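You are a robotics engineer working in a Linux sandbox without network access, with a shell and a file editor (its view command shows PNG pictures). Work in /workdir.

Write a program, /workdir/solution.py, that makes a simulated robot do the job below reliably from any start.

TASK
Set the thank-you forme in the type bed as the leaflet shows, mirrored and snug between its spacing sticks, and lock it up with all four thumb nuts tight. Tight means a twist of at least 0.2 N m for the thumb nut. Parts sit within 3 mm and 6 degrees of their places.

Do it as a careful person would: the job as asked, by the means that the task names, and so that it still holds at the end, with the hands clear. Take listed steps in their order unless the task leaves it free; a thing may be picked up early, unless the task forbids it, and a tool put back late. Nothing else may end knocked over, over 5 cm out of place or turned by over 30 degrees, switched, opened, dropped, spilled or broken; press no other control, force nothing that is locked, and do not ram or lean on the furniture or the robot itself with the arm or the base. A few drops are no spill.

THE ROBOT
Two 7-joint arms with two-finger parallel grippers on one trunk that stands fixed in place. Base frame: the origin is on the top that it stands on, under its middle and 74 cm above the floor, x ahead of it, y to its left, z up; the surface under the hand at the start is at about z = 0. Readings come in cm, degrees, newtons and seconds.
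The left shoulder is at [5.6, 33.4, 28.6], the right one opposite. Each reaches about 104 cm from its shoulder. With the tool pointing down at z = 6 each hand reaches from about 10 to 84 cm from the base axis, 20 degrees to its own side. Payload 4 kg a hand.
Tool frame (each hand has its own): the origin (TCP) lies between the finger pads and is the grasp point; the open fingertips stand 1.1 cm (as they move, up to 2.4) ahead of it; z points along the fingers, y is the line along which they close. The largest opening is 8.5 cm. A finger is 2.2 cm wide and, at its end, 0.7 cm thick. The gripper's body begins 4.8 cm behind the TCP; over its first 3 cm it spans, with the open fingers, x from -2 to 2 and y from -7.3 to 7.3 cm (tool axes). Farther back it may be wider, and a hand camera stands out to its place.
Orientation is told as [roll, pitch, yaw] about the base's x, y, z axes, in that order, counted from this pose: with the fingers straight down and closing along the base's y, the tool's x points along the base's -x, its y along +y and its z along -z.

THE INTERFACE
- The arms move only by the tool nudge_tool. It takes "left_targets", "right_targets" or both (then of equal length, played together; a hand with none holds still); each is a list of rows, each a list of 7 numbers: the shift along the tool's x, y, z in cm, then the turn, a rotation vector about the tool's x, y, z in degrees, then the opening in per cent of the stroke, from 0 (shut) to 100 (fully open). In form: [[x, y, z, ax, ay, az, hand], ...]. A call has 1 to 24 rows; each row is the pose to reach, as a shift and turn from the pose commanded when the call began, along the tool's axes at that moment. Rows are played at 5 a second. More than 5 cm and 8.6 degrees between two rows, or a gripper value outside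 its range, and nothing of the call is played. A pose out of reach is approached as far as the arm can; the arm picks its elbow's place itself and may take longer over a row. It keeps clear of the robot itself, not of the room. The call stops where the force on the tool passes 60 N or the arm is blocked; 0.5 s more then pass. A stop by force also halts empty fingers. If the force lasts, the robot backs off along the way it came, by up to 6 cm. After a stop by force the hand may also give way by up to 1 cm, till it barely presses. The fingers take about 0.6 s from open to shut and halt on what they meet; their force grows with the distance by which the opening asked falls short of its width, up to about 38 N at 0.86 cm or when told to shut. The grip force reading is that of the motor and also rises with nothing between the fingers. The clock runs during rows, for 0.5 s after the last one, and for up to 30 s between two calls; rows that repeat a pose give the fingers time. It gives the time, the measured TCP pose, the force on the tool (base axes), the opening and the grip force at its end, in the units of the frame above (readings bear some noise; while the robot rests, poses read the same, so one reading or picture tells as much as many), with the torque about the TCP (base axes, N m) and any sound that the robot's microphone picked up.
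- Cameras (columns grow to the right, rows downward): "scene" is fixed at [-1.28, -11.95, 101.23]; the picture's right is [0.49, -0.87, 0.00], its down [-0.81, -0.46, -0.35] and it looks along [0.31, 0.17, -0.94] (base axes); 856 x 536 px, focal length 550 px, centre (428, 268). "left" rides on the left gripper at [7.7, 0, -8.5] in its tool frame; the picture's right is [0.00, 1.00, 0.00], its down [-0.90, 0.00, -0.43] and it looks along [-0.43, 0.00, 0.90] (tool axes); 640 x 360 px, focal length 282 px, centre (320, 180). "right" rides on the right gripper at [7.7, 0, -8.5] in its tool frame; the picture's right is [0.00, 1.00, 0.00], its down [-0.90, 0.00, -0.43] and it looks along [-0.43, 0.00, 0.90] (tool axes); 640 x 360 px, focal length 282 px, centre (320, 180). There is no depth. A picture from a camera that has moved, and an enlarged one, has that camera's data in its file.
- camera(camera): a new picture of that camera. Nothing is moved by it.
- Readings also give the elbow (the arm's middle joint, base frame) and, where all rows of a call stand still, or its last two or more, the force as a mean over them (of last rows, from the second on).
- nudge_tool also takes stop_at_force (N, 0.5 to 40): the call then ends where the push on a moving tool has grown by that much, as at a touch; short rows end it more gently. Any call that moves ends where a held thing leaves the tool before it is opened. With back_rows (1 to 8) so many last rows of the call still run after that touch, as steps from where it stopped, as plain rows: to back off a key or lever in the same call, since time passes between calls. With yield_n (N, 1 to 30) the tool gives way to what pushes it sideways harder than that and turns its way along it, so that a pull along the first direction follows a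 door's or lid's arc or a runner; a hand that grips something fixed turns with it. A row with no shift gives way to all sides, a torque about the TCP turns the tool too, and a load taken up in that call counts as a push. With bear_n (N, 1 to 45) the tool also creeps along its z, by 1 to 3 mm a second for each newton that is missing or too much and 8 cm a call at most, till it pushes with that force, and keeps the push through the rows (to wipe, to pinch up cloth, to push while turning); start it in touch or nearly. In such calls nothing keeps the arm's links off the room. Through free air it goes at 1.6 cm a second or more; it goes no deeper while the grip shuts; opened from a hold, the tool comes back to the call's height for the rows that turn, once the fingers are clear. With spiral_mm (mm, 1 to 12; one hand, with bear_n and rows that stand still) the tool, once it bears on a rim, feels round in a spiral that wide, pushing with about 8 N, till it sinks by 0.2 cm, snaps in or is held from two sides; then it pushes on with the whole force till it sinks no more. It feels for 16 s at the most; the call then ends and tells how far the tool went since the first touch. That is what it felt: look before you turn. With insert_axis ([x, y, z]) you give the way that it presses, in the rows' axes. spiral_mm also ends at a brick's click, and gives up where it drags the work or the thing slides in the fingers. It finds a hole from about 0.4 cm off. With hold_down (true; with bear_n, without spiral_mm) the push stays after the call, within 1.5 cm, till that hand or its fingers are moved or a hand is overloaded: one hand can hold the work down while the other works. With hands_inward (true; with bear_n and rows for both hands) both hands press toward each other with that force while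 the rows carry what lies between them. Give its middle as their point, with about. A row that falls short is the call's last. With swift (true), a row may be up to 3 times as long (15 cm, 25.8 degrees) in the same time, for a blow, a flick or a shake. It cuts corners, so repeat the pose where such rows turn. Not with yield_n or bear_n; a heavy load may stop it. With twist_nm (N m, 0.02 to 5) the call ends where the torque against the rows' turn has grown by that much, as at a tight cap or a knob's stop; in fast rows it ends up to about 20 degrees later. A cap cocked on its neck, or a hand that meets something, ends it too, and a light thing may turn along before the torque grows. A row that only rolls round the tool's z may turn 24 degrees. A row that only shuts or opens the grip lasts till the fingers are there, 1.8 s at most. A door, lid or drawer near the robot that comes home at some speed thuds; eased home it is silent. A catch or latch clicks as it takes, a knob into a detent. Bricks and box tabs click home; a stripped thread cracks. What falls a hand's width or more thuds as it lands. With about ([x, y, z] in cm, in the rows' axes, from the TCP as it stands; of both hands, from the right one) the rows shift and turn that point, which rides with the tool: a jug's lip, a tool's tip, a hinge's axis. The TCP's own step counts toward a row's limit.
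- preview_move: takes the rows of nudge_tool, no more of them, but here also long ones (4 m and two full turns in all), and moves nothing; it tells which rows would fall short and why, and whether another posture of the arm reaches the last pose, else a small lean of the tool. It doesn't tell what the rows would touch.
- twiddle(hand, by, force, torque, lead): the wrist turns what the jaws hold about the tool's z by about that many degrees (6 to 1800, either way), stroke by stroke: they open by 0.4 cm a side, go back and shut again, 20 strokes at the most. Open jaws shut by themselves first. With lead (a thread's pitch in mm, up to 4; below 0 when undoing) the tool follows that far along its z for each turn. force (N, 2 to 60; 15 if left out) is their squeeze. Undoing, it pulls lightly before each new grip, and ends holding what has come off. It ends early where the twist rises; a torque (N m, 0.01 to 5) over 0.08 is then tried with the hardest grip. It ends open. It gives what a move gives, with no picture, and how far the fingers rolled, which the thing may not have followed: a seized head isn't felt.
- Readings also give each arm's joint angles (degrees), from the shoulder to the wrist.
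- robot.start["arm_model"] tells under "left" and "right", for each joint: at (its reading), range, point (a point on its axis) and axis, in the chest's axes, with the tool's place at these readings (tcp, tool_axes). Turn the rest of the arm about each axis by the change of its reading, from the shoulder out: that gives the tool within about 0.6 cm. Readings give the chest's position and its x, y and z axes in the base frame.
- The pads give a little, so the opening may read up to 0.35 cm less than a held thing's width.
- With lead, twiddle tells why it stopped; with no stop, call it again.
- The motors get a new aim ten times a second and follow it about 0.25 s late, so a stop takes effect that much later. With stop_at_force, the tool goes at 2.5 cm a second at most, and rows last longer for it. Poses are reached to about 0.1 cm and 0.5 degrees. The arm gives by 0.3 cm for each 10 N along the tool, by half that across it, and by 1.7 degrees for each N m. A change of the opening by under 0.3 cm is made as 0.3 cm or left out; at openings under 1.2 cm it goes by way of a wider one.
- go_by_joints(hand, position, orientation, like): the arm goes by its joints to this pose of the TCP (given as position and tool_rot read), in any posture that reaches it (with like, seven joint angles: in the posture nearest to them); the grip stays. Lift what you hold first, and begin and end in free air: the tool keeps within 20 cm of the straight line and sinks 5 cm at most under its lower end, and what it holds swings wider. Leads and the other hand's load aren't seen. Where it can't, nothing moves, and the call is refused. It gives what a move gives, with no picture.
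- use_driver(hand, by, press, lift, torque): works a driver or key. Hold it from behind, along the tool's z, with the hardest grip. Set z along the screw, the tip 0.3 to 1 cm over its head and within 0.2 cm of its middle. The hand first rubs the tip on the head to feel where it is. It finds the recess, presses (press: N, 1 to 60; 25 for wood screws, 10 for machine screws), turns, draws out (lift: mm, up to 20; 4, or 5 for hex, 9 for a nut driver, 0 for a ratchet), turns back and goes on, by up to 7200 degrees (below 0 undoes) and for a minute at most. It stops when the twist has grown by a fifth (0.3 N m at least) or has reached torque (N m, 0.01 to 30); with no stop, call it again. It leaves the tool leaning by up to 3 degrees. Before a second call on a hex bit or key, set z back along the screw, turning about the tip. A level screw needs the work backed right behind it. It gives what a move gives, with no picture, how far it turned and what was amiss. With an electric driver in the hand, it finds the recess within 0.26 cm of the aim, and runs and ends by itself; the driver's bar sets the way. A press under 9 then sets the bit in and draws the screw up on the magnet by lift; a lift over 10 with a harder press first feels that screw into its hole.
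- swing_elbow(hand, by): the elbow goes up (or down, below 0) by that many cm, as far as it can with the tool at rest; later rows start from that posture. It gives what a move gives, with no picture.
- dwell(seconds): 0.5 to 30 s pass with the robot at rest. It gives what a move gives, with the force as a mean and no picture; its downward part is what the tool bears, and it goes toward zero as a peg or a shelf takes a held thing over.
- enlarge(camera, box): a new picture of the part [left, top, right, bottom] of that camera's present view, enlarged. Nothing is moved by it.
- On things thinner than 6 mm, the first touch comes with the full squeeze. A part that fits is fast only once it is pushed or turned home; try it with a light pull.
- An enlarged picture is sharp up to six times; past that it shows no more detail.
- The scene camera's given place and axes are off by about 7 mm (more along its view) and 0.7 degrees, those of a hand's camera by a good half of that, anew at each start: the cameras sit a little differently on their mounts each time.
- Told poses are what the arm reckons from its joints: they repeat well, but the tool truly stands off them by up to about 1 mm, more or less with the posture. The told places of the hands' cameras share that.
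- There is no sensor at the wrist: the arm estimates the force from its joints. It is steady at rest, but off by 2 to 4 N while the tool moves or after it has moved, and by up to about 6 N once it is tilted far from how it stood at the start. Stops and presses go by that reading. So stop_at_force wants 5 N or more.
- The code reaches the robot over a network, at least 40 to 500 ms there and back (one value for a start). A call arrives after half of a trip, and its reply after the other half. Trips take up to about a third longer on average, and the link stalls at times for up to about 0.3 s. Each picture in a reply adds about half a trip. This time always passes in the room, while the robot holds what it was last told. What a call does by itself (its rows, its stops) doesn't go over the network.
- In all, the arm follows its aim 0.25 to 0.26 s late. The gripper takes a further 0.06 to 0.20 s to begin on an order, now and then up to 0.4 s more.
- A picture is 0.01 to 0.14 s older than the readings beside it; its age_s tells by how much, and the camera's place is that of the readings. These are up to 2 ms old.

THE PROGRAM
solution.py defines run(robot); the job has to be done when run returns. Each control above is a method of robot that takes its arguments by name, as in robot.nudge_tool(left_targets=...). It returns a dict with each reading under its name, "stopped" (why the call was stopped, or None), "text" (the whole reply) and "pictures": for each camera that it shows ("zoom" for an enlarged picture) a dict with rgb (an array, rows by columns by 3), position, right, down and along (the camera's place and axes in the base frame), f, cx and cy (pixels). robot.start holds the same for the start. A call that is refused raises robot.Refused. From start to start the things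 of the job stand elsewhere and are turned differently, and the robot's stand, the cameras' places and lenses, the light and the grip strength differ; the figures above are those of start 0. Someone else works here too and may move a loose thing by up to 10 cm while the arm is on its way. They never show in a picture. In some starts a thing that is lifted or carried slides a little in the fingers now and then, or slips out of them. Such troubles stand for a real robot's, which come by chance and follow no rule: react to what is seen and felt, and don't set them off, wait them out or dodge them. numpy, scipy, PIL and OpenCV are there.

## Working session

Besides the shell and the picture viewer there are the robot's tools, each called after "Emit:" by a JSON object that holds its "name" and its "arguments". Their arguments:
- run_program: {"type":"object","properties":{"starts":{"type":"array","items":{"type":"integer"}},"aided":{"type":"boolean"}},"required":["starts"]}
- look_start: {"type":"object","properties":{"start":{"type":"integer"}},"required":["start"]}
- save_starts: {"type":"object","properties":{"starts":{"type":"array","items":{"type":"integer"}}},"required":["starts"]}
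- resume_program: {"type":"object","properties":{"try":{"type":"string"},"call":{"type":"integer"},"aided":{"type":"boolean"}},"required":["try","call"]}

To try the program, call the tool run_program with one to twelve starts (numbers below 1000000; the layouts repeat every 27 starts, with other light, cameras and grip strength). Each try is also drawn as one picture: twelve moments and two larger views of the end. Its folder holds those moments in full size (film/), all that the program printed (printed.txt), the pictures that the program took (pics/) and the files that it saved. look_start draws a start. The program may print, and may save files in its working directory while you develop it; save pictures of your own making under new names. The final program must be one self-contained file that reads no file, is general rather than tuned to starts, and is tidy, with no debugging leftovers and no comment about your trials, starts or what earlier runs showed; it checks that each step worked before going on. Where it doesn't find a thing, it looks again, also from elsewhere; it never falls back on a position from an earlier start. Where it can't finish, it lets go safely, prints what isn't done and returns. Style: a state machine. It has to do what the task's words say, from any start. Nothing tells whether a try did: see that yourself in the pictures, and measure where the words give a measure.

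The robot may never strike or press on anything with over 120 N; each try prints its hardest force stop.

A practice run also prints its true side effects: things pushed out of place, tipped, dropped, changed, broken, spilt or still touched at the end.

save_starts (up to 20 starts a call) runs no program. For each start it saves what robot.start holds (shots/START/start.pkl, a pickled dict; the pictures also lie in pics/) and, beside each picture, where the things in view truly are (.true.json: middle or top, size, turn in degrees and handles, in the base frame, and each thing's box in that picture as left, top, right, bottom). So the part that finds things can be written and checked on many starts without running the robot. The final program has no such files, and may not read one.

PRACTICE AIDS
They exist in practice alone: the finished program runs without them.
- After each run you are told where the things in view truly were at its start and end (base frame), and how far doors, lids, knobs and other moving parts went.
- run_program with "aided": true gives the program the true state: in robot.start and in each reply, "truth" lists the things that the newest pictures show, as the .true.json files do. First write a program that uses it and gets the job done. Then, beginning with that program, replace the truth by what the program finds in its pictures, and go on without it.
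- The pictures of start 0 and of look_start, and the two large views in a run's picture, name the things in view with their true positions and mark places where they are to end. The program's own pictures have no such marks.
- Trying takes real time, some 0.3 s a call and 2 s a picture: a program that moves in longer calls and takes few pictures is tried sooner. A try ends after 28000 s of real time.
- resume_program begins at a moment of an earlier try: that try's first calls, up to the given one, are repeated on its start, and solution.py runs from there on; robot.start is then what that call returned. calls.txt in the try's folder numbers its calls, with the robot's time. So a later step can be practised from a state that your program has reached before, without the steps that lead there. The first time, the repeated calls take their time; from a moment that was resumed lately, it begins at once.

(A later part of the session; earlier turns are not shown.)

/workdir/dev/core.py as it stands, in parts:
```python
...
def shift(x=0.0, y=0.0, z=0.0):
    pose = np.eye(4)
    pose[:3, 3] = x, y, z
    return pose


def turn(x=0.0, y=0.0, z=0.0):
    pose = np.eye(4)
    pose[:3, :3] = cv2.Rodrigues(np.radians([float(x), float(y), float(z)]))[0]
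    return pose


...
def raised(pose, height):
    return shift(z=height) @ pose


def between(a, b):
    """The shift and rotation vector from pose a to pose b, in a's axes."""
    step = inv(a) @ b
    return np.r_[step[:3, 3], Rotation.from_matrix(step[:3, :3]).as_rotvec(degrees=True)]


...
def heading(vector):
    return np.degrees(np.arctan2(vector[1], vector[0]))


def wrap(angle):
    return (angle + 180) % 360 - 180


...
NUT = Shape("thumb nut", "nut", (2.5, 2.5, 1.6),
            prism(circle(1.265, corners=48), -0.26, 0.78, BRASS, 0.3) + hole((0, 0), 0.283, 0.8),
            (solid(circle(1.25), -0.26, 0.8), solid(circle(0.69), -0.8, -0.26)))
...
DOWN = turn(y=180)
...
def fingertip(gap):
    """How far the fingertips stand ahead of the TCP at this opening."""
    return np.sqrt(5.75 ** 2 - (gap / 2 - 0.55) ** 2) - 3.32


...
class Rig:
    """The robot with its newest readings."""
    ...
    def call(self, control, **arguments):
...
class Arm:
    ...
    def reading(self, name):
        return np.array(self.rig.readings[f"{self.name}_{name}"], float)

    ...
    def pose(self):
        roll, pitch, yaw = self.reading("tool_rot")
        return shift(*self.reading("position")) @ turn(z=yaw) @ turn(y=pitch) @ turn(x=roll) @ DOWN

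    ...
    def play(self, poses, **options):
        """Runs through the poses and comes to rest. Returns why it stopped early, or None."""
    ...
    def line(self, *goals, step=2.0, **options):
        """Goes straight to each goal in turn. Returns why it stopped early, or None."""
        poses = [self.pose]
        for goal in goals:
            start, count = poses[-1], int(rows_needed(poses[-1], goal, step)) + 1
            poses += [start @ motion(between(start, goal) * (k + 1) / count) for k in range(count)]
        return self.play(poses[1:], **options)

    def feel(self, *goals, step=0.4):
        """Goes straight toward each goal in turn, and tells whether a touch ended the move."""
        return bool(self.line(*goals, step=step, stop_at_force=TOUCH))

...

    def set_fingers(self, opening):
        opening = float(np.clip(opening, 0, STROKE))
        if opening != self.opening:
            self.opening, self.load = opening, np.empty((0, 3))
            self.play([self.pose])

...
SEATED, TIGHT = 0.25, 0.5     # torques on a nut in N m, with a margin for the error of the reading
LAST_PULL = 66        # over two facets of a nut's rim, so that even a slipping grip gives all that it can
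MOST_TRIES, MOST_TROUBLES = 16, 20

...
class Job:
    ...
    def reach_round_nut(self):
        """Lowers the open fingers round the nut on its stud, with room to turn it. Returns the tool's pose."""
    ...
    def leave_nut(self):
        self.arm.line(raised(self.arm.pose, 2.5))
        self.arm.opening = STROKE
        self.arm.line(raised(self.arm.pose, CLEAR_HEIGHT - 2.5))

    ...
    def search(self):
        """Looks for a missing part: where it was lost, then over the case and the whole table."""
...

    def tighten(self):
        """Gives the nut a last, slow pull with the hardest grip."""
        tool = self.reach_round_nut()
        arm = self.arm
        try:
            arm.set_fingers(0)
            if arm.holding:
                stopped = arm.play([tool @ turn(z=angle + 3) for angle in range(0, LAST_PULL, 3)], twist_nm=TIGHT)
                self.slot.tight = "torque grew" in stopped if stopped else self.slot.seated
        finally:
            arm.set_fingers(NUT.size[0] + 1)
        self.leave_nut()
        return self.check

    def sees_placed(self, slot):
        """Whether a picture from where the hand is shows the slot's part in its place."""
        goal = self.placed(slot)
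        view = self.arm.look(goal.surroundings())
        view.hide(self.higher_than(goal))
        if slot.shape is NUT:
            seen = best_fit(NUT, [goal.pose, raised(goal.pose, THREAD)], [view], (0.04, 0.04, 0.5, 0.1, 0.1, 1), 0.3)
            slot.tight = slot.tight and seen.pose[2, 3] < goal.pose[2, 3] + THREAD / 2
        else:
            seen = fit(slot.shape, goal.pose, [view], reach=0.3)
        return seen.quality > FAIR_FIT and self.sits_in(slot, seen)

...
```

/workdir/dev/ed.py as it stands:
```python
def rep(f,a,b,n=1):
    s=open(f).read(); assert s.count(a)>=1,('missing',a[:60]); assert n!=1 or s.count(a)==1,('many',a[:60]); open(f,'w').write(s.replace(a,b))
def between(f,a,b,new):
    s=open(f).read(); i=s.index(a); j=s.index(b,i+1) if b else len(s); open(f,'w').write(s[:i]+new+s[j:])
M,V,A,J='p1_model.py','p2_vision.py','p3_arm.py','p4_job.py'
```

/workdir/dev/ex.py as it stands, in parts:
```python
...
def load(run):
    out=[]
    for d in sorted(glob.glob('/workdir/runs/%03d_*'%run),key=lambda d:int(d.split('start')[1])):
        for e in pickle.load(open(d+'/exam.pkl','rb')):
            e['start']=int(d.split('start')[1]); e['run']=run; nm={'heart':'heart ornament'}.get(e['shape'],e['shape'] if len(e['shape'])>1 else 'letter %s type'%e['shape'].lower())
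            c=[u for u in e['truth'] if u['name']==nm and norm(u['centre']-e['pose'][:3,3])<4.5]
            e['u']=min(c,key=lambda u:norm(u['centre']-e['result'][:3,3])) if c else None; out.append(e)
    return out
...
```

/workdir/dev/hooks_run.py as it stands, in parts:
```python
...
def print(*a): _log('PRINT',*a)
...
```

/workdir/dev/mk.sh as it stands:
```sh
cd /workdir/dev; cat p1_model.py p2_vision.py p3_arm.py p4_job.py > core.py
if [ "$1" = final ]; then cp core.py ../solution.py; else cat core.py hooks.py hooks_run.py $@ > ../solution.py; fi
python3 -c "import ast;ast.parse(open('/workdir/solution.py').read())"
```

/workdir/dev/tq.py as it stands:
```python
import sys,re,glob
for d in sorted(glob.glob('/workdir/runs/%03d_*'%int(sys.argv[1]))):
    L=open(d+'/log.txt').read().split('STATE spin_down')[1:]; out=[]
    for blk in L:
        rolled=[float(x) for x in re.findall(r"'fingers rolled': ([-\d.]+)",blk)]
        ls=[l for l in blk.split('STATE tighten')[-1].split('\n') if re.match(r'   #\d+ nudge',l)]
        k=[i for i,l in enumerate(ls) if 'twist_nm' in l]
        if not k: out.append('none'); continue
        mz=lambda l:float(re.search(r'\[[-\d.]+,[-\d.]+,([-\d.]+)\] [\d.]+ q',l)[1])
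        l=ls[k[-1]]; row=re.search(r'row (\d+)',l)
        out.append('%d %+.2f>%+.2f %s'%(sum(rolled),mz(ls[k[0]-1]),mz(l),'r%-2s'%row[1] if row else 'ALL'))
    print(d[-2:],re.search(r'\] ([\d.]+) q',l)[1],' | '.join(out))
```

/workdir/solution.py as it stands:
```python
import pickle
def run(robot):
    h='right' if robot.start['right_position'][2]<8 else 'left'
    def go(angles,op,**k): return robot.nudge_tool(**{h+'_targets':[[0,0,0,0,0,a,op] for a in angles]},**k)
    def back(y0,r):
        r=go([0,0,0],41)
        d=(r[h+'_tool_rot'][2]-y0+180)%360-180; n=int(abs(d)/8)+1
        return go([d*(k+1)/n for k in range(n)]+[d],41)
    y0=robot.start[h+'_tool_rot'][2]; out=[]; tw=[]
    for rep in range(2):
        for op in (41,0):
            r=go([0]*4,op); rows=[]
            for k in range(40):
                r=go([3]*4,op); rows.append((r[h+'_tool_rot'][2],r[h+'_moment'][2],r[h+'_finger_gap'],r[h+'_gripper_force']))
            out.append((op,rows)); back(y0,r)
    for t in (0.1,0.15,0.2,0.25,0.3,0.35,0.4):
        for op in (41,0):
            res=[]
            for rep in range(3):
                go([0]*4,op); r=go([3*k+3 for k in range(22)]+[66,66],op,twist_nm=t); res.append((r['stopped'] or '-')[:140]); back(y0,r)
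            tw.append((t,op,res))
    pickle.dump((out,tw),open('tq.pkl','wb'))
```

Emit:
{"name": "resume_program", "arguments": {"try": "024_start71", "call": 753, "aided": true}}

```text
start 71: the program ran to its end; ended at 2814 s after 340 calls; force stops 0; side effects: none; picture: runs/025_start71/film.png
truly, at the start (base frame, cm): spacing stick middle [18.2, -18.2, 0.7], turned -126.0 degrees; letter t type middle [36.9, 29.8, 1.7], turned -94.0 degrees; letter h type middle [44.8, 41.2, 1.7], turned 86.0 degrees; letter a type middle [29.4, 24.3, 1.7], turned -91.0 degrees; letter n type middle [30.4, 36.3, 1.7], turned -94.0 degrees; letter k type middle [43.4, 23.2, 1.7], turned 84.0 degrees; spacing stick middle [25.2, -27.2, 0.7], turned -94.0 degrees; heart ornament middle [37.8, 41.7, 1.7], turned -98.0 degrees; letter y type middle [44.3, 35.2, 1.7], turned -94.0 degrees; letter o type middle [29.9, 30.3, 1.7], turned -92.0 degrees; letter u type middle [36.4, 23.8, 1.7], turned 86.0 degrees; heart ornament middle [30.8, 42.3, 1.7], turned 90.0 degrees; spacing stick middle [30.6, -21.1, 0.7], turned -73.0 degrees; lock bar middle [40.6, -19.0, 0.7], turned -131.0 degrees; lock bar middle [54.0, -33.9, 0.7], turned -11.0 degrees; thumb nut middle [27.0, -38.6, 0.8], turned -86.0 degrees
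truly, at the end (base frame, cm): spacing stick middle [36.4, -2.1, 1.7], turned 90.0 degrees; letter t type middle [38.7, -7.4, 2.2], turned -90.0 degrees; letter h type middle [38.7, -4.9, 2.2], turned -90.0 degrees; letter a type middle [38.7, -2.1, 2.2], turned -90.0 degrees; letter n type middle [38.7, 0.5, 2.2], turned -90.0 degrees; letter k type middle [38.7, 3.1, 2.2], turned -90.0 degrees; spacing stick middle [31.8, -2.1, 1.7], turned -90.0 degrees; heart ornament middle [34.1, -7.5, 2.2], turned -90.0 degrees; letter y type middle [34.1, -5.0, 2.2], turned -90.0 degrees; letter o type middle [34.1, -2.3, 2.2], turned -90.0 degrees; letter u type middle [34.1, 0.5, 2.2], turned -90.0 degrees; heart ornament middle [34.1, 3.3, 2.2], turned -90.0 degrees; spacing stick middle [41.0, -2.1, 1.7], turned -90.0 degrees; lock bar middle [36.3, 7.0, 1.7], turned 180.0 degrees; lock bar middle [28.6, -2.0, 1.7], turned -90.0 degrees; thumb nut middle [33.2, 8.2, 3.1], turned 30.0 degrees
```

```bash
cd /workdir/dev; sh mk.sh final; cat > l4.py <<'EOF'
import pickle,numpy as np,re,sys
np.set_printoptions(linewidth=250,suppress=True)
out,tw=pickle.load(open('/workdir/runs/%s/tq.pkl'%sys.argv[1],'rb'))
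for op,rows in out:
    a=np.array(rows); y=np.degrees(np.unwrap(np.radians(a[:,0]))); lag=y-y[0]+3*np.arange(len(y))
    print('op',op,'mean %.2f sd %.2f'%(a[:,1].mean(),a[:,1].std()),'F',a[:,3].mean().round(1)); print('  M',(a[:,1]*100).round().astype(int)); print('  lag',(lag*10).round().astype(int))
    if not op: print('  gap',(a[:,2]*100-240).round().astype(int))
for t,op,res in tw: print(t,op,[(re.search(r'row (\d+)',r) or [0,'-'])[1] for r in res])
print([r for t,op,res in tw for r in res if r!='-'][-1])
EOF
python3 l4.py 025_start71
```

```text
op 41 mean 0.01 sd 0.05 F 0.1
  M [10 -2 -7  2  5 -3 -1  3 12  5 -5 -2  4 -2  5  2 -6  2 -1 -7  8  1  1  3  1  3  1  3  9  0  6  8  2 -2  0  0 -4 -4 -5 11]
  lag [ 0 -2  0 -2  0 -1  0 -1  0  1 -2 -2  1 -1 -2 -1 -2 -1  1 -2  0 -2 -2 -1  0 -1  0 -4  1 -1 -2 -1  0  1  0 -2  1 -1 -2  1]
op 0 mean 0.05 sd 0.07 F 21.8
  M [  6  12  14   2  10   0   7  -2   1   5 -12   9   5  19  13   3   8   1   4   0  -2   5  10  24  15   7   2   6   8  -4   8  -2   2   5   5  -5   0  -1  16  11]
  lag [0 6 7 6 5 3 4 4 3 3 5 3 5 5 3 6 3 4 5 4 3 4 5 6 6 5 7 5 5 4 3 3 3 4 5 6 5 5 5 3]
  gap [ 7  4  7 12 12 12 12 12 12 12  7  4  7  7 12 12 12 12 12 12  7  7  7  7 12 12 12 12 12 12  7  7  4  7 12 12 12 12 12 12]
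op 41 mean 0.00 sd 0.04 F 0.0
  M [-4 -3  7  4 -7 -1 -4  2  0 -1  1  2 -2  0 -3 -7 -3  6  6  2  4  1  2 -4  3  0 -4 -2  8  9 12  0 -1 -1  0 -3 -3  2 -3 -1]
  lag [ 0  2 -1  2  1  0  0  2  0 -2  1 -1  0  1 -1  0  2  0  1  0 -3  0  1  0  2 -1  1 -1  2 -1  2  0  1 -2 -2  0 -1  1  1 -2]
op 0 mean 0.09 sd 0.09 F 21.8
  M [  3  -6  11  19  25  12   0   8   8  15  -1   7   6  17  25   8   8   2  14   7   5   5  12  17  30  18   8  14   8  11   3  -8 -13   7  21  -1  -1  17  19  14]
  lag [ 0 -3 -1 -1  1  1  1  1  1  2 -1  0 -1  2  2  0  1  0  1 -1 -2 -2  0  1  2  2  1  2  2 -1 -1 -2 -3  0  1  1  1  1  0  1]
  gap [12  7  4  7  7 12 12 12 12 12 12  7  7  4  7 12 12 12 12 12 12  7  7  4  7 12 12 12 12 12 12  7  7  4  7  7 12 12 12 12]
0.1 41 ['9', '4', '-']
0.1 0 ['2', '2', '2']
0.15 41 ['14', '-', '-']
0.15 0 ['5', '6', '3']
0.2 41 ['-', '-', '-']
0.2 0 ['6', '5', '5']
0.25 41 ['-', '-', '-']
0.25 0 ['-', '6', '-']
0.3 41 ['-', '-', '-']
0.3 0 ['6', '-', '17']
0.35 41 ['-', '-', '-']
0.35 0 ['-', '-', '-']
0.4 41 ['-', '-', '-']
0.4 0 ['-', '-', '-']
stopped in row 17 (right hand): the torque grew by the amount asked; the commanded pose is now the measured one
```

```bash
cd /workdir/dev; cat > x8.py <<'EOF'

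import pickle
def run(robot):
    rig=Rig(robot); arm=rig.arms[1] if robot.start['right_position'][2]<8 else rig.arms[0]; arm.opening=3.5
    L=open('log.txt','w',buffering=1)
    def log(*a): L.write(' '.join(map(str,a))+'\n')
    def nut(): return [u for u in rig.readings['truth'] if u['name']=='thumb nut'][0]
    def st(): return nut()['yaw'],round(heading(-arm.pose[:,0]),1),arm.reading('moment')[2],arm.gap
    arm.line(raised(arm.pose,4)); log(nut())
    tool=shift(*nut()['centre'][:2],5.57)@turn(z=heading(-arm.pose[:,0])+40)@DOWN
    arm.line(raised(tool,4)); arm.feel(tool); log('start',st(),arm.reading('joint angles'))
    def home():
        arm.set_fingers(3.5); arm.line(tool)
    def pull(total,step,**k):
        arm.set_fingers(0); r=arm.play([tool@turn(z=a) for a in np.arange(step,total+step/2,step)],**k); s=st(); home(); return r and r[:40],s
    log('fast',[pull(96,24)[1][0] for _ in range(3)])
    log('loosen',[pull(-45,-3)[1][0] for _ in range(2)])
    for rep in range(3):
        arm.set_fingers(0); rows=[]
        for k in range(30):
            rig.call('nudge_tool',**{arm.name+'_targets':[[0,0,0,0,0,2,0]]*3}); rows.append(st())
        log('yaw',[int(r[0]) for r in rows]); log('M',[int(100*r[2]) for r in rows]); home()
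    log('slow',[pull(66,3)[1][0] for _ in range(2)])
    log('mid',[pull(96,8)[1][0] for _ in range(2)])
    log('fast',[pull(96,24)[1][0] for _ in range(2)])
    for bear,op in ((20,1.4),(30,1.4),(40,0),(40,1.4),(40,1.8),(45,1.4)):
        arm.line(raised(tool,2.5)); arm.set_fingers(op)
        top=raised(tool,3.9+fingertip(op)-5.57); arm.line(raised(top,0.2))
        rig.call('nudge_tool',**arm.rows([arm.pose]*8),bear_n=bear); a=(arm.pose[2,3]-top[2,3]).round(2),arm.reading('wrist_force').tolist()
        p=arm.pose; r=rig.call('nudge_tool',**arm.rows([p@turn(z=3*k) for k in range(1,21)]),bear_n=bear)
        log('press',bear,op,a,st(),arm.reading('wrist_force'),between(top,arm.pose).round(2),r['stopped'])
        arm.line(raised(arm.pose,2))
    arm.line(raised(tool,6))
EOF
cat core.py x8.py > ../solution.py
```

```text
(no output)
```

Emit:
{"name": "resume_program", "arguments": {"try": "024_start71", "call": 753, "aided": true}}

```text
start 71: the program crashed; ended at 2124 s after 5 calls; force stops 0; side effects: tf nut is still touched; picture: runs/026_start71/film.png
truly, at the start (base frame, cm): spacing stick middle [18.2, -18.2, 0.7], turned -126.0 degrees; letter t type middle [36.9, 29.8, 1.7], turned -94.0 degrees; letter h type middle [44.8, 41.2, 1.7], turned 86.0 degrees; letter a type middle [29.4, 24.3, 1.7], turned -91.0 degrees; letter n type middle [30.4, 36.3, 1.7], turned -94.0 degrees; letter k type middle [43.4, 23.2, 1.7], turned 84.0 degrees; spacing stick middle [25.2, -27.2, 0.7], turned -94.0 degrees; heart ornament middle [37.8, 41.7, 1.7], turned -98.0 degrees; letter y type middle [44.3, 35.2, 1.7], turned -94.0 degrees; letter o type middle [29.9, 30.3, 1.7], turned -92.0 degrees; letter u type middle [36.4, 23.8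, 1.7], turned 86.0 degrees; heart ornament middle [30.8, 42.3, 1.7], turned 90.0 degrees; spacing stick middle [30.6, -21.1, 0.7], turned -73.0 degrees; lock bar middle [40.6, -19.0, 0.7], turned -131.0 degrees; lock bar middle [54.0, -33.9, 0.7], turned -11.0 degrees; thumb nut middle [27.0, -38.6, 0.8], turned -86.0 degrees
truly, at the end (base frame, cm): spacing stick middle [36.4, -2.1, 1.7], turned 90.0 degrees; letter t type middle [38.7, -7.4, 2.2], turned -90.0 degrees; letter h type middle [38.7, -4.8, 2.2], turned -90.0 degrees; letter a type middle [38.7, -2.1, 2.2], turned -90.0 degrees; letter n type middle [38.7, 0.5, 2.2], turned -90.0 degrees; letter k type middle [38.7, 3.1, 2.2], turned -90.0 degrees; spacing stick middle [31.8, -2.1, 1.7], turned -90.0 degrees; heart ornament middle [34.1, -7.5, 2.2], turned -90.0 degrees; letter y type middle [34.1, -5.0, 2.2], turned -90.0 degrees; letter o type middle [34.1, -2.3, 2.2], turned -90.0 degrees; letter u type middle [34.1, 0.6, 2.2], turned -90.0 degrees; heart ornament middle [34.1, 3.3, 2.2], turned -90.0 degrees; spacing stick middle [41.0, -2.1, 1.7], turned -90.0 degrees; lock bar middle [36.3, 7.0, 1.7], turned 180.0 degrees; lock bar middle [28.6, -2.0, 1.7], turned -90.0 degrees; thumb nut middle [33.2, 8.2, 3.1], turned 30.0 degrees
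Traceback (most recent call last):
  File "solution.py", line 776, in call
    reply = getattr(self.robot, control)(**arguments)
Refused: row 1 steps farther than a row can; nothing moved

The above exception was the direct cause of the following exception:

Traceback (most recent call last):
  File "solution.py", line 1928, in run
    log('fast',[pull(96,24)[1][0] for _ in range(3)])
                ~~~~^^^^^^^
  File "solution.py", line 1927, in pull
    arm.set_fingers(0); r=arm.play([tool@turn(z=a) for a in np.arange(step,total+step/2,step)],**k); s=st(); home(); return r and r[:40],s
                          ~~~~~~~~^^^^^^^^^^^^^^^^^^^^^^^^^^^^^^^^^^^^^^^^^^^^^^^^^^^^^^^^^^^^^^^^^
  File "solution.py", line 872, in play
    reply = self.rig.call("nudge_tool", **self.rows(part + part[-1:] * 2), **options)
  File "solution.py", line 778, in call
    raise Trouble(f"{control} was refused: {refusal}") from refusal
<run_path>.Trouble: nudge_tool was refused: row 1 steps farther than a row can; nothing moved
```

```bash
cd /workdir/dev; sh mk.sh final; cat ../runs/026_start71/log.txt | sed 's/np.float64//g'
```

```text
{'name': 'thumb nut', 'centre': [33.2, 8.2, 3.1], 'size': [2.5, 2.5, 1.6], 'yaw': 30.0, 'tilt': 0, 'foot_top_z': [2.3, 3.9]}
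start (30.0, (-139.7), (0.04), 3.48) [ 59.1  42.1   4.3  95.7  -4.2  42.3 -12.5]
```

```bash
cd /workdir/dev; python3 - <<'EOF'
from ed import *
rep('x8.py',"r=arm.play([tool@turn(z=a) for a in np.arange(step,total+step/2,step)],**k)","r=rig.call('nudge_tool',**{arm.name+'_targets':[[0,0,0,0,0,float(a),0] for a in [*np.arange(step,total+step/2,step),total]]},**k)['stopped']")
rep('x8.py',"pull(96,24)","pull(92,23)",2)
EOF
cat core.py x8.py > ../solution.py
```

```text
(no output)
```

Emit:
{"name": "resume_program", "arguments": {"try": "024_start71", "call": 753, "aided": true}}

```text
start 71: the program crashed; ended at 2395 s after 157 calls; force stops 0; side effects: none; picture: runs/027_start71/film.png
truly, at the start (base frame, cm): spacing stick middle [18.2, -18.2, 0.7], turned -126.0 degrees; letter t type middle [36.9, 29.8, 1.7], turned -94.0 degrees; letter h type middle [44.8, 41.2, 1.7], turned 86.0 degrees; letter a type middle [29.4, 24.3, 1.7], turned -91.0 degrees; letter n type middle [30.4, 36.3, 1.7], turned -94.0 degrees; letter k type middle [43.4, 23.2, 1.7], turned 84.0 degrees; spacing stick middle [25.2, -27.2, 0.7], turned -94.0 degrees; heart ornament middle [37.8, 41.7, 1.7], turned -98.0 degrees; letter y type middle [44.3, 35.2, 1.7], turned -94.0 degrees; letter o type middle [29.9, 30.3, 1.7], turned -92.0 degrees; letter u type middle [36.4, 23.8, 1.7], turned 86.0 degrees; heart ornament middle [30.8, 42.3, 1.7], turned 90.0 degrees; spacing stick middle [30.6, -21.1, 0.7], turned -73.0 degrees; lock bar middle [40.6, -19.0, 0.7], turned -131.0 degrees; lock bar middle [54.0, -33.9, 0.7], turned -11.0 degrees; thumb nut middle [27.0, -38.6, 0.8], turned -86.0 degrees
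truly, at the end (base frame, cm): spacing stick middle [36.4, -2.1, 1.7], turned 90.0 degrees; letter t type middle [38.7, -7.4, 2.2], turned -90.0 degrees; letter h type middle [38.7, -4.8, 2.2], turned -90.0 degrees; letter a type middle [38.7, -2.1, 2.2], turned -90.0 degrees; letter n type middle [38.7, 0.5, 2.2], turned -90.0 degrees; letter k type middle [38.7, 3.1, 2.2], turned -90.0 degrees; spacing stick middle [31.8, -2.1, 1.7], turned -90.0 degrees; heart ornament middle [34.1, -7.5, 2.2], turned -90.0 degrees; letter y type middle [34.1, -5.0, 2.2], turned -90.0 degrees; letter o type middle [34.1, -2.3, 2.2], turned -90.0 degrees; letter u type middle [34.1, 0.6, 2.2], turned -90.0 degrees; heart ornament middle [34.1, 3.3, 2.2], turned -90.0 degrees; spacing stick middle [41.0, -2.1, 1.7], turned -90.0 degrees; lock bar middle [36.3, 7.0, 1.7], turned 180.0 degrees; lock bar middle [28.6, -2.0, 1.7], turned -90.0 degrees; thumb nut middle [33.2, 8.2, 3.1], turned 22.0 degrees
Traceback (most recent call last):
  File "solution.py", line 1944, in run
    arm.line(raised(arm.pose,2))
    ~~~~~~~~^^^^^^^^^^^^^^^^^^^^
  File "solution.py", line 885, in line
    return self.play(poses[1:], **options)
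           ~~~~~~~~~^^^^^^^^^^^^^^^^^^^^^^
  File "solution.py", line 874, in play
    raise Trouble("the part has slipped out of the fingers")
<run_path>.Trouble: the part has slipped out of the fingers
```

```bash
cd /workdir/dev; sh mk.sh final; cat ../runs/027_start71/log.txt | sed 's/np.float64//g'
```

```text
{'name': 'thumb nut', 'centre': [33.2, 8.2, 3.1], 'size': [2.5, 2.5, 1.6], 'yaw': 30.0, 'tilt': 0, 'foot_top_z': [2.3, 3.9]}
start (30.0, (-139.6), (0.06), 3.48) [ 59.2  42.    4.3  95.7  -4.2  42.4 -12.5]
fast [29.0, 29.0, 28.0]
loosen [37.0, 71.0]
yaw [69, 67, 64, 63, 60, 59, 56, 54, 52, 50, 49, 46, 45, 42, 40, 39, 38, 38, 38, 38, 38, 38, 38, 37, 36, 35, 34, 32, 31, 31]
M [6, -6, -4, 0, 2, 3, 3, 14, 7, 6, 15, 5, 9, -2, 0, 6, 6, 11, 4, 1, 2, 5, 4, 15, 16, 25, 12, 28, 22, 14]
yaw [31, 30, 30, 30, 30, 30, 30, 30, 30, 30, 30, 30, 30, 29, 29, 29, 29, 28, 28, 28, 28, 28, 28, 28, 28, 28, 28, 28, 28, 28]
M [12, 20, 13, 11, 6, -1, 1, 12, 14, -3, 2, 11, 18, 20, 20, 9, 0, 11, 11, 6, 1, 7, 7, 2, -1, 4, -7, 2, -2, 1]
yaw [27, 27, 27, 27, 27, 27, 27, 27, 27, 27, 27, 27, 27, 27, 27, 26, 26, 26, 26, 26, 25, 25, 25, 25, 25, 25, 25, 25, 25, 25]
M [24, 20, 10, -2, -5, -6, 1, 5, 0, 1, 9, -4, 7, 14, 22, 7, 12, 16, 17, 20, 13, 13, 2, 2, -3, 10, -1, -1, 5, 21]
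slow [25.0, 24.0]
mid [24.0, 23.0]
fast [23.0, 23.0]
press 20 1.4 ((-0.02), [-3.8, -4.2, 20.1]) (23.0, (160.3), (0.13), 1.51) [ 6.  -6.3 19.6] [ 4.30e-01  7.00e-01  2.00e-02 -2.20e-01  6.00e-01  5.97e+01] None
press 30 1.4 ((-0.02), [-4.3, -4.4, 29.4]) (22.0, (160.0), (0.34), 1.51) [ 7.2 -6.4 29.5] [ 0.54  0.79 -0.   -0.22  0.6  60.  ] None
```

```bash
cd /workdir/dev; python3 - <<'EOF'
from ed import *
between('x8.py',"    log('fast',[pull(92,23)[1][0] for _ in range(3)])",None,'''    def press(depth,op,total=60,step=3,**k):
        arm.line(raised(tool,2.5)); arm.set_fingers(op)
        top=raised(tool,3.9+fingertip(op)-5.57); arm.line(raised(top,0.2))
        N=lambda rows,**k:rig.call('nudge_tool',**{arm.name+'_targets':[[0,0,float(z),0,0,float(a),100*op/8.5] for z,a in rows]},**k)
        N([((depth+0.2)*(k+1)/6,0) for k in range(6)]+[(depth+0.2,0)]*2); a=between(top,arm.pose)[:3].round(2).tolist(),arm.reading('wrist_force').tolist(),arm.reading('moment')[2]
        r=N([(0,a) for a in np.arange(step,total+step/2,step)],**k)
        log('press',depth,op,a,'->',st(),arm.reading('wrist_force').tolist(),between(top,arm.pose)[:3].round(2).tolist(),r['stopped'],r.get('sound'))
        r=N([(-1,0),(-2,0),(-3,0)]); arm.opening=3.5; rig.call('nudge_tool',**arm.rows([arm.pose]*3)); arm.line(raised(tool,2.5)); arm.line(tool)
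    def reset():
        ys=[]
        while nut()['yaw']<50 and len(ys)<5: ys.append(pull(-45,-3)[1][0])
        log('loosen',ys,'retighten',[pull(66,3)[1][0] for _ in range(2)])
    for depth,op in ((0.6,1.4),(0.9,1.4),(0.9,1.8),(0.9,0),(1.2,0),(1.2,1.4)):
        reset(); press(depth,op)
    reset()
    arm.line(raised(tool,6))
''')
EOF
cat core.py x8.py > ../solution.py
```

```text
(no output)
```

Emit:
{"name": "resume_program", "arguments": {"try": "024_start71", "call": 753, "aided": true}}

```text
start 71: the program ran to its end; ended at 2612 s after 202 calls; force stops 0; side effects: none; picture: runs/028_start71/film.png
truly, at the start (base frame, cm): spacing stick middle [18.2, -18.2, 0.7], turned -126.0 degrees; letter t type middle [36.9, 29.8, 1.7], turned -94.0 degrees; letter h type middle [44.8, 41.2, 1.7], turned 86.0 degrees; letter a type middle [29.4, 24.3, 1.7], turned -91.0 degrees; letter n type middle [30.4, 36.3, 1.7], turned -94.0 degrees; letter k type middle [43.4, 23.2, 1.7], turned 84.0 degrees; spacing stick middle [25.2, -27.2, 0.7], turned -94.0 degrees; heart ornament middle [37.8, 41.7, 1.7], turned -98.0 degrees; letter y type middle [44.3, 35.2, 1.7], turned -94.0 degrees; letter o type middle [29.9, 30.3, 1.7], turned -92.0 degrees; letter u type middle [36.4, 23.8, 1.7], turned 86.0 degrees; heart ornament middle [30.8, 42.3, 1.7], turned 90.0 degrees; spacing stick middle [30.6, -21.1, 0.7], turned -73.0 degrees; lock bar middle [40.6, -19.0, 0.7], turned -131.0 degrees; lock bar middle [54.0, -33.9, 0.7], turned -11.0 degrees; thumb nut middle [27.0, -38.6, 0.8], turned -86.0 degrees
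truly, at the end (base frame, cm): spacing stick middle [36.4, -2.1, 1.7], turned 90.0 degrees; letter t type middle [38.7, -7.4, 2.2], turned -90.0 degrees; letter h type middle [38.7, -4.8, 2.2], turned -90.0 degrees; letter a type middle [38.7, -2.1, 2.2], turned -90.0 degrees; letter n type middle [38.7, 0.5, 2.2], turned -90.0 degrees; letter k type middle [38.7, 3.1, 2.2], turned -90.0 degrees; spacing stick middle [31.8, -2.1, 1.7], turned -90.0 degrees; heart ornament middle [34.1, -7.5, 2.2], turned -90.0 degrees; letter y type middle [34.1, -5.0, 2.2], turned -90.0 degrees; letter o type middle [34.1, -2.3, 2.2], turned -90.0 degrees; letter u type middle [34.1, 0.6, 2.2], turned -90.0 degrees; heart ornament middle [34.1, 3.3, 2.2], turned -90.0 degrees; spacing stick middle [41.0, -2.1, 1.7], turned -90.0 degrees; lock bar middle [36.3, 7.0, 1.7], turned 180.0 degrees; lock bar middle [28.6, -2.0, 1.7], turned -90.0 degrees; thumb nut middle [33.2, 8.2, 3.1], turned 30.0 degrees
```

```bash
cd /workdir/dev; sh mk.sh final; cat ../runs/028_start71/log.txt | sed 's/np.float64//g'
```

```text
{'name': 'thumb nut', 'centre': [33.2, 8.2, 3.1], 'size': [2.5, 2.5, 1.6], 'yaw': 30.0, 'tilt': 0, 'foot_top_z': [2.3, 3.9]}
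start (30.0, (-140.2), (0.06), 3.48) [ 59.3  42.    4.5  96.   -4.3  42.  -13. ]
loosen [67.0] retighten [31.0, 30.0]
press 0.6 1.4 ([-0.01, -0.02, 0.03], [-1.8, -3.0, 11.7], (0.01)) -> (30.0, (160.2), (0.1), 1.48) [1.7, -3.4, 9.3] [0.25, 0.23, 0.01] None None
loosen [67.0] retighten [31.0, 30.0]
press 0.9 1.4 ([0.05, 0.06, 0.02], [-3.2, -4.0, 18.6], (0.02)) -> (29.0, (159.9), (0.13), 1.56) [6.8, -4.6, 15.5] [0.48, 0.52, 0.01] None None
loosen [67.0] retighten [31.0, 30.0]
press 0.9 1.8 ([0.0, -0.05, 0.04], [-2.5, -3.1, 16.7], (0.04)) -> (20.0, (159.7), (0.07), 1.92) [5.3, -3.5, 16.5] [0.35, 0.36, 0.02] None None
loosen [21.0, 22.0, 23.0, 24.0, 24.0] retighten [24.0, 23.0]
press 0.9 0 ([0.02, 0.02, 0.03], [-2.7, -3.7, 17.7], (-0.01)) -> (23.0, (159.9), (0.19), 0.0) [0.2, -6.8, 16.7] [0.15, 0.33, 0.02] None None
loosen [23.0, 24.0, 25.0, 26.0, 27.0] retighten [27.0, 26.0]
press 1.2 0 ([-0.02, -0.03, 0.02], [-3.4, -6.2, 23.6], (0.13)) -> (25.0, (160.2), (0.26), 0.0) [0.6, -7.3, 23.2] [0.14, 0.39, 0.02] None None
loosen [26.0, 27.0, 28.0, 37.0, 71.0] retighten [31.0, 30.0]
press 1.2 1.4 ([0.01, -0.04, 0.04], [-3.9, -6.4, 23.3], (0.01)) -> (26.0, (160.2), (0.3), 1.56) [5.4, -6.4, 18.7] [0.51, 0.65, 0.01] None None
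loosen [27.0, 28.0, 37.0, 71.0] retighten [31.0, 30.0]
```

```bash
cd /workdir/dev; grep -il "crack" ../runs/*/log.txt | head; grep -ho "'sound[^}]*}" ../runs/02[14]_*/log.txt | sort | uniq -c | sort -rn | head -5; python3 - <<'EOF'
from ed import *
between('x8.py',"    def press(depth",None,'''    def press(bear,op,total=24,step=1.5,quiet=False,**k):
        arm.line(raised(tool,2.5)); arm.set_fingers(op)
        top=raised(tool,3.9+fingertip(op)-5.57); arm.line(raised(top,0.1))
        N=lambda rows,**k:rig.call('nudge_tool',**{arm.name+'_targets':[[0,0,float(z),0,0,float(a),100*op/8.5] for z,a in rows]},**k)
        N([(0,0)]*8,bear_n=bear); a=between(top,arm.pose)[:3].round(2).tolist(),arm.reading('wrist_force').tolist(),arm.reading('moment')[2]
        r=N([(0,a) for a in np.arange(step,total+step/2,step)],bear_n=bear,**k)
        if not quiet: log('press',bear,op,a,'->',st(),arm.reading('wrist_force').tolist(),between(top,arm.pose)[:3].round(2).tolist(),(r['stopped'] or '')[:50],r.get('sound'))
        r=N([(-1,0),(-2,0),(-3,0)]); s=r['stopped']; arm.opening=3.5; rig.call('nudge_tool',**arm.rows([raised(tool,2.5)]*3)); arm.line(tool)
        if s: log('   lift',s)
        return nut()['yaw']
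    def reset():
        ys=[]
        while nut()['yaw']<34 and len(ys)<3: ys.append(press(45,1.4,-30,-1.5,True))
        log('loosen',ys,'retighten',[pull(66,3)[1][0] for _ in range(2)])
    for bear,op in ((30,1.4),(36,1.4),(36,1.2),(42,1.4),(42,1.6)):
        press(bear,op,twist_nm=0.4); reset()
    for _ in range(4): press(45,1.4,36)
    arm.line(raised(tool,6))
''')
EOF
cat core.py x8.py > ../solution.py
```

```text
(no output)
```

Emit:
{"name": "resume_program", "arguments": {"try": "024_start71", "call": 753, "aided": true}}

```text
start 71: the program crashed; ended at 2135 s after 10 calls; force stops 0; side effects: none; picture: runs/029_start71/film.png
truly, at the start (base frame, cm): spacing stick middle [18.2, -18.2, 0.7], turned -126.0 degrees; letter t type middle [36.9, 29.8, 1.7], turned -94.0 degrees; letter h type middle [44.8, 41.2, 1.7], turned 86.0 degrees; letter a type middle [29.4, 24.3, 1.7], turned -91.0 degrees; letter n type middle [30.4, 36.3, 1.7], turned -94.0 degrees; letter k type middle [43.4, 23.2, 1.7], turned 84.0 degrees; spacing stick middle [25.2, -27.2, 0.7], turned -94.0 degrees; heart ornament middle [37.8, 41.7, 1.7], turned -98.0 degrees; letter y type middle [44.3, 35.2, 1.7], turned -94.0 degrees; letter o type middle [29.9, 30.3, 1.7], turned -92.0 degrees; letter u type middle [36.4, 23.8, 1.7], turned 86.0 degrees; heart ornament middle [30.8, 42.3, 1.7], turned 90.0 degrees; spacing stick middle [30.6, -21.1, 0.7], turned -73.0 degrees; lock bar middle [40.6, -19.0, 0.7], turned -131.0 degrees; lock bar middle [54.0, -33.9, 0.7], turned -11.0 degrees; thumb nut middle [27.0, -38.6, 0.8], turned -86.0 degrees
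truly, at the end (base frame, cm): spacing stick middle [36.4, -2.1, 1.7], turned 90.0 degrees; letter t type middle [38.7, -7.4, 2.2], turned -90.0 degrees; letter h type middle [38.7, -4.8, 2.2], turned -90.0 degrees; letter a type middle [38.7, -2.1, 2.2], turned -90.0 degrees; letter n type middle [38.7, 0.5, 2.2], turned -90.0 degrees; letter k type middle [38.7, 3.1, 2.2], turned -90.0 degrees; spacing stick middle [31.8, -2.1, 1.7], turned -90.0 degrees; heart ornament middle [34.1, -7.5, 2.2], turned -90.0 degrees; letter y type middle [34.1, -5.0, 2.2], turned -90.0 degrees; letter o type middle [34.1, -2.3, 2.2], turned -90.0 degrees; letter u type middle [34.1, 0.6, 2.2], turned -90.0 degrees; heart ornament middle [34.1, 3.3, 2.2], turned -90.0 degrees; spacing stick middle [41.0, -2.1, 1.7], turned -90.0 degrees; lock bar middle [36.3, 7.0, 1.7], turned 180.0 degrees; lock bar middle [28.6, -2.0, 1.7], turned -90.0 degrees; thumb nut middle [33.2, 8.2, 3.1], turned 26.0 degrees
Traceback (most recent call last):
  File "solution.py", line 776, in call
    reply = getattr(self.robot, control)(**arguments)
Refused: row 1 steps farther than a row can; nothing moved

The above exception was the direct cause of the following exception:

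Traceback (most recent call last):
  File "solution.py", line 1943, in run
    press(bear,op,twist_nm=0.4); reset()
    ~~~~~^^^^^^^^^^^^^^^^^^^^^^
  File "solution.py", line 1935, in press
    r=N([(-1,0),(-2,0),(-3,0)]); s=r['stopped']; arm.opening=3.5; rig.call('nudge_tool',**arm.rows([raised(tool,2.5)]*3)); arm.line(tool)
                                                                  ~~~~~~~~^^^^^^^^^^^^^^^^^^^^^^^^^^^^^^^^^^^^^^^^^^^^^^^
  File "solution.py", line 778, in call
    raise Trouble(f"{control} was refused: {refusal}") from refusal
<run_path>.Trouble: nudge_tool was refused: row 1 steps farther than a row can; nothing moved
```

```bash
cd /workdir/dev; sh mk.sh final; cat ../runs/029_start71/log.txt | sed 's/np.float64//g'
```

```text
{'name': 'thumb nut', 'centre': [33.2, 8.2, 3.1], 'size': [2.5, 2.5, 1.6], 'yaw': 30.0, 'tilt': 0, 'foot_top_z': [2.3, 3.9]}
start (30.0, (-139.6), (0.06), 3.48) [ 59.2  42.    4.3  95.7  -4.2  42.4 -12.5]
press 30 1.4 ([0.04, -0.05, 0.03], [-4.2, -6.6, 29.2], (0.11)) -> (25.0, (-163.5), (0.2), 1.51) [-1.0, -5.0, 30.3] [0.4, 0.08, 0.02]  None
```

```bash
cd /workdir/dev; grep -ho "{'[a-z ]*':" ../runs/02[14]_*/log.txt | sort | uniq -c | sort -rn | head; python3 - <<'EOF'
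from ed import *
rep('x8.py',"rig.call('nudge_tool',**arm.rows([raised(tool,2.5)]*3)); arm.line(tool)","rig.call('nudge_tool',**arm.rows([arm.pose]*3)); arm.line(raised(tool,2.5)); arm.line(tool)")
rep('x8.py',"r.get('sound'))","[l for l in r['text'].split('\\n') if not l.startswith(('left','right','chest','clock','stopped'))])")
EOF
cat core.py x8.py > ../solution.py
```

```text
    506 {'by':
    242 {'fingers rolled':
     69 {'seconds':
      5 {'the left tool went since the first touch':
      1 {'the right tool went since the first touch':
```

Emit:
{"name": "resume_program", "arguments": {"try": "024_start71", "call": 753, "aided": true}}

```text
start 71: the program ran to its end; ended at 2490 s after 170 calls; force stops 0; side effects: none; picture: runs/030_start71/film.png
truly, at the start (base frame, cm): spacing stick middle [18.2, -18.2, 0.7], turned -126.0 degrees; letter t type middle [36.9, 29.8, 1.7], turned -94.0 degrees; letter h type middle [44.8, 41.2, 1.7], turned 86.0 degrees; letter a type middle [29.4, 24.3, 1.7], turned -91.0 degrees; letter n type middle [30.4, 36.3, 1.7], turned -94.0 degrees; letter k type middle [43.4, 23.2, 1.7], turned 84.0 degrees; spacing stick middle [25.2, -27.2, 0.7], turned -94.0 degrees; heart ornament middle [37.8, 41.7, 1.7], turned -98.0 degrees; letter y type middle [44.3, 35.2, 1.7], turned -94.0 degrees; letter o type middle [29.9, 30.3, 1.7], turned -92.0 degrees; letter u type middle [36.4, 23.8, 1.7], turned 86.0 degrees; heart ornament middle [30.8, 42.3, 1.7], turned 90.0 degrees; spacing stick middle [30.6, -21.1, 0.7], turned -73.0 degrees; lock bar middle [40.6, -19.0, 0.7], turned -131.0 degrees; lock bar middle [54.0, -33.9, 0.7], turned -11.0 degrees; thumb nut middle [27.0, -38.6, 0.8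], turned -86.0 degrees
truly, at the end (base frame, cm): spacing stick middle [36.4, -2.1, 1.7], turned 90.0 degrees; letter t type middle [38.7, -7.4, 2.2], turned -90.0 degrees; letter h type middle [38.7, -4.8, 2.2], turned -90.0 degrees; letter a type middle [38.7, -2.1, 2.2], turned -90.0 degrees; letter n type middle [38.8, 0.5, 2.2], turned -90.0 degrees; letter k type middle [38.8, 3.1, 2.2], turned -90.0 degrees; spacing stick middle [31.8, -2.1, 1.7], turned -90.0 degrees; heart ornament middle [34.1, -7.5, 2.2], turned -90.0 degrees; letter y type middle [34.1, -4.9, 2.2], turned -90.0 degrees; letter o type middle [34.1, -2.2, 2.2], turned -90.0 degrees; letter u type middle [34.1, 0.6, 2.2], turned -90.0 degrees; heart ornament middle [34.2, 3.3, 2.2], turned -90.0 degrees; spacing stick middle [41.0, -2.1, 1.7], turned -90.0 degrees; lock bar middle [36.4, 7.0, 1.7], turned 180.0 degrees; lock bar middle [28.6, -2.0, 1.7], turned -90.0 degrees; thumb nut middle [33.2, 8.2, 3.1], turned 20.0 degrees
```

```bash
cd /workdir/dev; sh mk.sh final; cat ../runs/030_start71/log.txt | sed 's/np.float64//g' | cut -c1-300
```

```text
{'name': 'thumb nut', 'centre': [33.2, 8.2, 3.1], 'size': [2.5, 2.5, 1.6], 'yaw': 30.0, 'tilt': 0, 'foot_top_z': [2.3, 3.9]}
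start (30.0, (-139.6), (0.06), 3.48) [ 59.2  42.    4.3  95.7  -4.2  42.4 -12.5]
press 30 1.4 ([0.04, -0.05, 0.03], [-4.2, -6.6, 29.2], (0.11)) -> (25.0, (-163.5), (0.2), 1.51) [-1.0, -5.0, 30.3] [0.4, 0.08, 0.02]  []
   lift stopped in row 3 (right hand): the held thing left the tool; the commanded pose is now the measured one
   lift stopped in row 3 (right hand): the held thing left the tool; the commanded pose is now the measured one
loosen [55.0] retighten [31.0, 30.0]
press 36 1.4 ([0.07, -0.08, 0.02], [-5.6, -7.6, 35.4], (-0.06)) -> (26.0, (-163.3), (0.13), 1.43) [-0.8, -0.3, 2.1] [0.41, 0.08, -0.01] stopped in row 16 (right hand): the torque grew by []
   lift stopped in row 3 (right hand): the held thing left the tool; the commanded pose is now the measured one
loosen [55.0] retighten [31.0, 29.0]
press 36 1.2 ([0.07, -0.05, 0.03], [-6.5, -8.2, 35.2], (-0.02)) -> (24.0, (-163.7), (0.15), 1.4) [-1.3, -6.0, 36.7] [0.42, 0.15, 0.02]  []
   lift stopped in row 3 (right hand): the held thing left the tool; the commanded pose is now the measured one
   lift stopped in row 3 (right hand): the held thing left the tool; the commanded pose is now the measured one
loosen [54.0] retighten [31.0, 30.0]
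press 42 1.4 ([0.09, -0.06, 0.04], [-7.3, -8.5, 41.2], (-0.04)) -> (25.0, (-151.0), (0.06), 1.43) [-0.7, -0.3, 0.8] [0.22, -0.05, 0.02] stopped in row 9 (right hand): the torque grew by  []
   lift stopped in row 3 (right hand): the held thing left the tool; the commanded pose is now the measured one
loosen [54.0] retighten [31.0, 29.0]
press 42 1.6 ([0.11, -0.08, 0.04], [-6.9, -10.1, 42.2], (-0.05)) -> (29.0, (-163.4), (0.23), 1.79) [-0.3, -6.4, 41.9] [0.64, 0.11, 0.03]  []
   lift stopped in row 3 (right hand): the held thing left the tool; the commanded pose is now the measured one
   lift stopped in row 3 (right hand): the held thing left the tool; the commanded pose is now the measured one
loosen [58.0] retighten [31.0, 29.0]
press 45 1.4 ([0.11, -0.05, 0.02], [-9.3, -11.5, 45.8], (0.09)) -> (27.0, (-175.7), (0.28), 1.69) [-0.1, -8.2, 46.5] [0.76, 0.29, 0.01]  []
   lift stopped in row 3 (right hand): the held thing left the tool; the commanded pose is now the measured one
press 45 1.4 ([0.04, -0.05, 0.02], [-7.8, -10.3, 44.3], (0.01)) -> (20.0, (-175.6), (0.33), 1.56) [1.1, -8.5, 46.3] [0.56, 0.28, 0.03]  []
   lift stopped in row 3 (right hand): the held thing left the tool; the commanded pose is now the measured one
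press 45 1.4 ([0.09, -0.09, 0.01], [-7.9, -10.7, 44.7], (0.08)) -> (21.0, (-141.7), (0.12), 1.35) [0.4, -0.3, 0.5] [0.1, -0.09, -0.01] stopped in row 3 (right hand): the held thing left []
press 45 1.4 ([0.07, -0.04, 0.03], [-8.9, -12.0, 44.8], (0.11)) -> (20.0, (-144.1), (0.03), 1.35) [0.9, 0.8, 2.1] [0.14, -0.04, -0.0] stopped in row 5 (right hand): the held thing left []
```

```bash
cd /workdir/dev; for r in 19 21; do python3 tq.py $r 2>/dev/null | awk '{printf "%s ",$2}'; done; echo; cat > e10.py <<'EOF'
from ed import *
between(J,"    def tighten(self):","    def sees_placed",'''    def tighten(self):
        """Gives the nut a last pull with the hardest grip. A weak grip takes it farther by turning very slowly."""
        self.reach_round_nut()
        arm = self.arm
        try:
            arm.set_fingers(0)
            if arm.holding:
                stopped = arm.twist(LAST_PULL, TIGHT, calls=1 if arm.reading("gripper_force") > FIRM_GRIP else 11)
                self.slot.tight = "torque grew" in stopped if stopped else self.slot.seated
        finally:
            arm.set_fingers(NUT.size[0] + 1)
        self.leave_nut()
        return self.check

''')
rep(J,"MOST_TRIES, MOST_TROUBLES","FIRM_GRIP = 32        # newtons; a weaker grip slips on a nut not far above the torque that is asked\nMOST_TRIES, MOST_TROUBLES")
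rep(A,"    def set_fingers(self, opening):",'''    def twist(self, angle, torque, calls):
        """Rolls the tool by an angle, spread over some calls. Returns why it stopped early, or None."""
        steps = np.linspace(0, angle / calls, 23)[1:]
        stops = (self.play([self.pose @ turn(z=step) for step in steps], twist_nm=torque) for _ in range(calls))
        return next(filter(None, stops), None)

    def set_fingers(self, opening):''')
EOF
python3 e10.py; sh mk.sh; awk '/STATE tighten thumb nut 1/,/STATE check/' ../runs/024_start59/log.txt | cut -c1-100 | grep -B1 -A1 stop_at
cat > x9.py <<'EOF'

def run(robot):
    rig=Rig(robot); arm=rig.arms[1] if robot.start['right_position'][2]<8 else rig.arms[0]; arm.opening=3.5
    L=open('log.txt','w',buffering=1)
    def log(*a): L.write(' '.join(map(str,a))+'\n')
    def nut(): return min((u for u in rig.readings['truth'] if u['name']=='thumb nut'),key=lambda u:norm(u['centre']-arm.pose[:3,3]))
    tool=arm.pose; log(nut())
    def pull(total,calls=1):
        arm.set_fingers(0); r=arm.twist(total,0.5,calls); y=nut()['yaw']; arm.set_fingers(3.5); arm.line(tool); return y
    for rep in range(3):
        y0=nut()['yaw']; ys=[]
        while wrap(nut()['yaw']-y0)<20 and len(ys)<8: ys.append(pull(-30))
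        log('loosen',ys)
        arm.set_fingers(0); rows=[]
        for k in range(45):
            rig.call('nudge_tool',**{arm.name+'_targets':[[0,0,0,0,0,1.5,0]]*3}); rows.append((nut()['yaw'],arm.reading('moment')[2]))
        log('yaw',[int(r[0]) for r in rows]); log('M',[int(100*r[1]) for r in rows]); arm.set_fingers(3.5); arm.line(tool)
    log('fast',pull(66),'slow',pull(66,11))
    arm.line(raised(tool,6))
EOF
cat core.py x9.py > ../solution.py
```

```text
41.8 42.8 26.5 34.5 28.0 32.9 35.5 27.8 40.0 44.2 25.3 23.8 
   #594 nudge l n5  [54.95,27.45,7.61] [0.1,-0.3,105.2] [-0.9,-0.5,-0.3] 3.53 [0.13,0.03,0.17] 0.0 q
   #595 nudge l n8 {'stop_at_force': 10} [55.04,27.43,5.59] [-0.2,-0.2,105.2] [-0.8,0.2,0.3] 3.53 [-
   #596 nudge l n3  [54.99,27.44,5.64] [0.0,0.1,105.1] [-3.5,-0.9,1.5] 2.48 [-0.12,0.08,0.17] 24.3 q
```

Emit:
{"name": "resume_program", "arguments": {"try": "024_start59", "call": 595, "aided": true}}

```text
start 59: the program ran to its end; ended at 1910 s after 195 calls; force stops 0; side effects: none; picture: runs/031_start59/film.png
truly, at the start (base frame, cm): spacing stick middle [21.5, 20.7, 0.7], turned -121.0 degrees; letter t type middle [58.7, 51.2, 1.7], turned -155.0 degrees; letter h type middle [72.5, 49.9, 1.7], turned 25.0 degrees; letter a type middle [50.3, 55.0, 1.7], turned -152.0 degrees; letter n type middle [61.2, 60.0, 1.7], turned -155.0 degrees; letter k type middle [56.2, 42.3, 1.7], turned 23.0 degrees; spacing stick middle [21.3, 14.2, 0.7], turned -135.0 degrees; heart ornament middle [69.5, 56.2, 1.7], turned -159.0 degrees; letter y type middle [67.0, 47.4, 1.7], turned -155.0 degrees; letter o type middle [55.7, 57.5, 1.7], turned -153.0 degrees; letter u type middle [53.2, 48.6, 1.7], turned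 25.0 degrees; heart ornament middle [66.6, 62.6, 1.7], turned 29.0 degrees; spacing stick middle [26.8, 12.1, 0.7], turned -136.0 degrees; lock bar middle [29.2, 32.0, 0.7], turned -129.0 degrees; lock bar middle [19.0, -14.9, 0.7], turned 147.0 degrees; thumb nut middle [27.1, 5.4, 0.8], turned -124.0 degrees
truly, at the end (base frame, cm): spacing stick middle [45.5, 22.2, 1.7], turned -135.0 degrees; letter t type middle [43.3, 16.8, 2.2], turned -135.0 degrees; letter h type middle [45.2, 18.6, 2.2], turned -135.0 degrees; letter a type middle [47.1, 20.6, 2.2], turned -135.0 degrees; letter n type middle [49.0, 22.4, 2.2], turned -135.0 degrees; letter k type middle [50.8, 24.3, 2.2], turned -135.0 degrees; spacing stick middle [42.2, 25.5, 1.7], turned -135.0 degrees; heart ornament middle [40.1, 20.0, 2.2], turned -135.0 degrees; letter y type middle [41.9, 21.9, 2.2], turned -135.0 degrees; letter o type middle [43.8, 23.8, 2.2], turned -135.0 degrees; letter u type middle [45.8, 25.8, 2.2], turned -135.0 degrees; heart ornament middle [47.7, 27.7, 2.2], turned -135.0 degrees; spacing stick middle [48.8, 19.0, 1.7], turned -135.0 degrees; lock bar middle [51.9, 28.7, 1.7], turned 135.0 degrees; lock bar middle [39.9, 27.8, 1.7], turned -136.0 degrees; thumb nut middle [55.0, 27.3, 3.1], turned -36.0 degrees
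```

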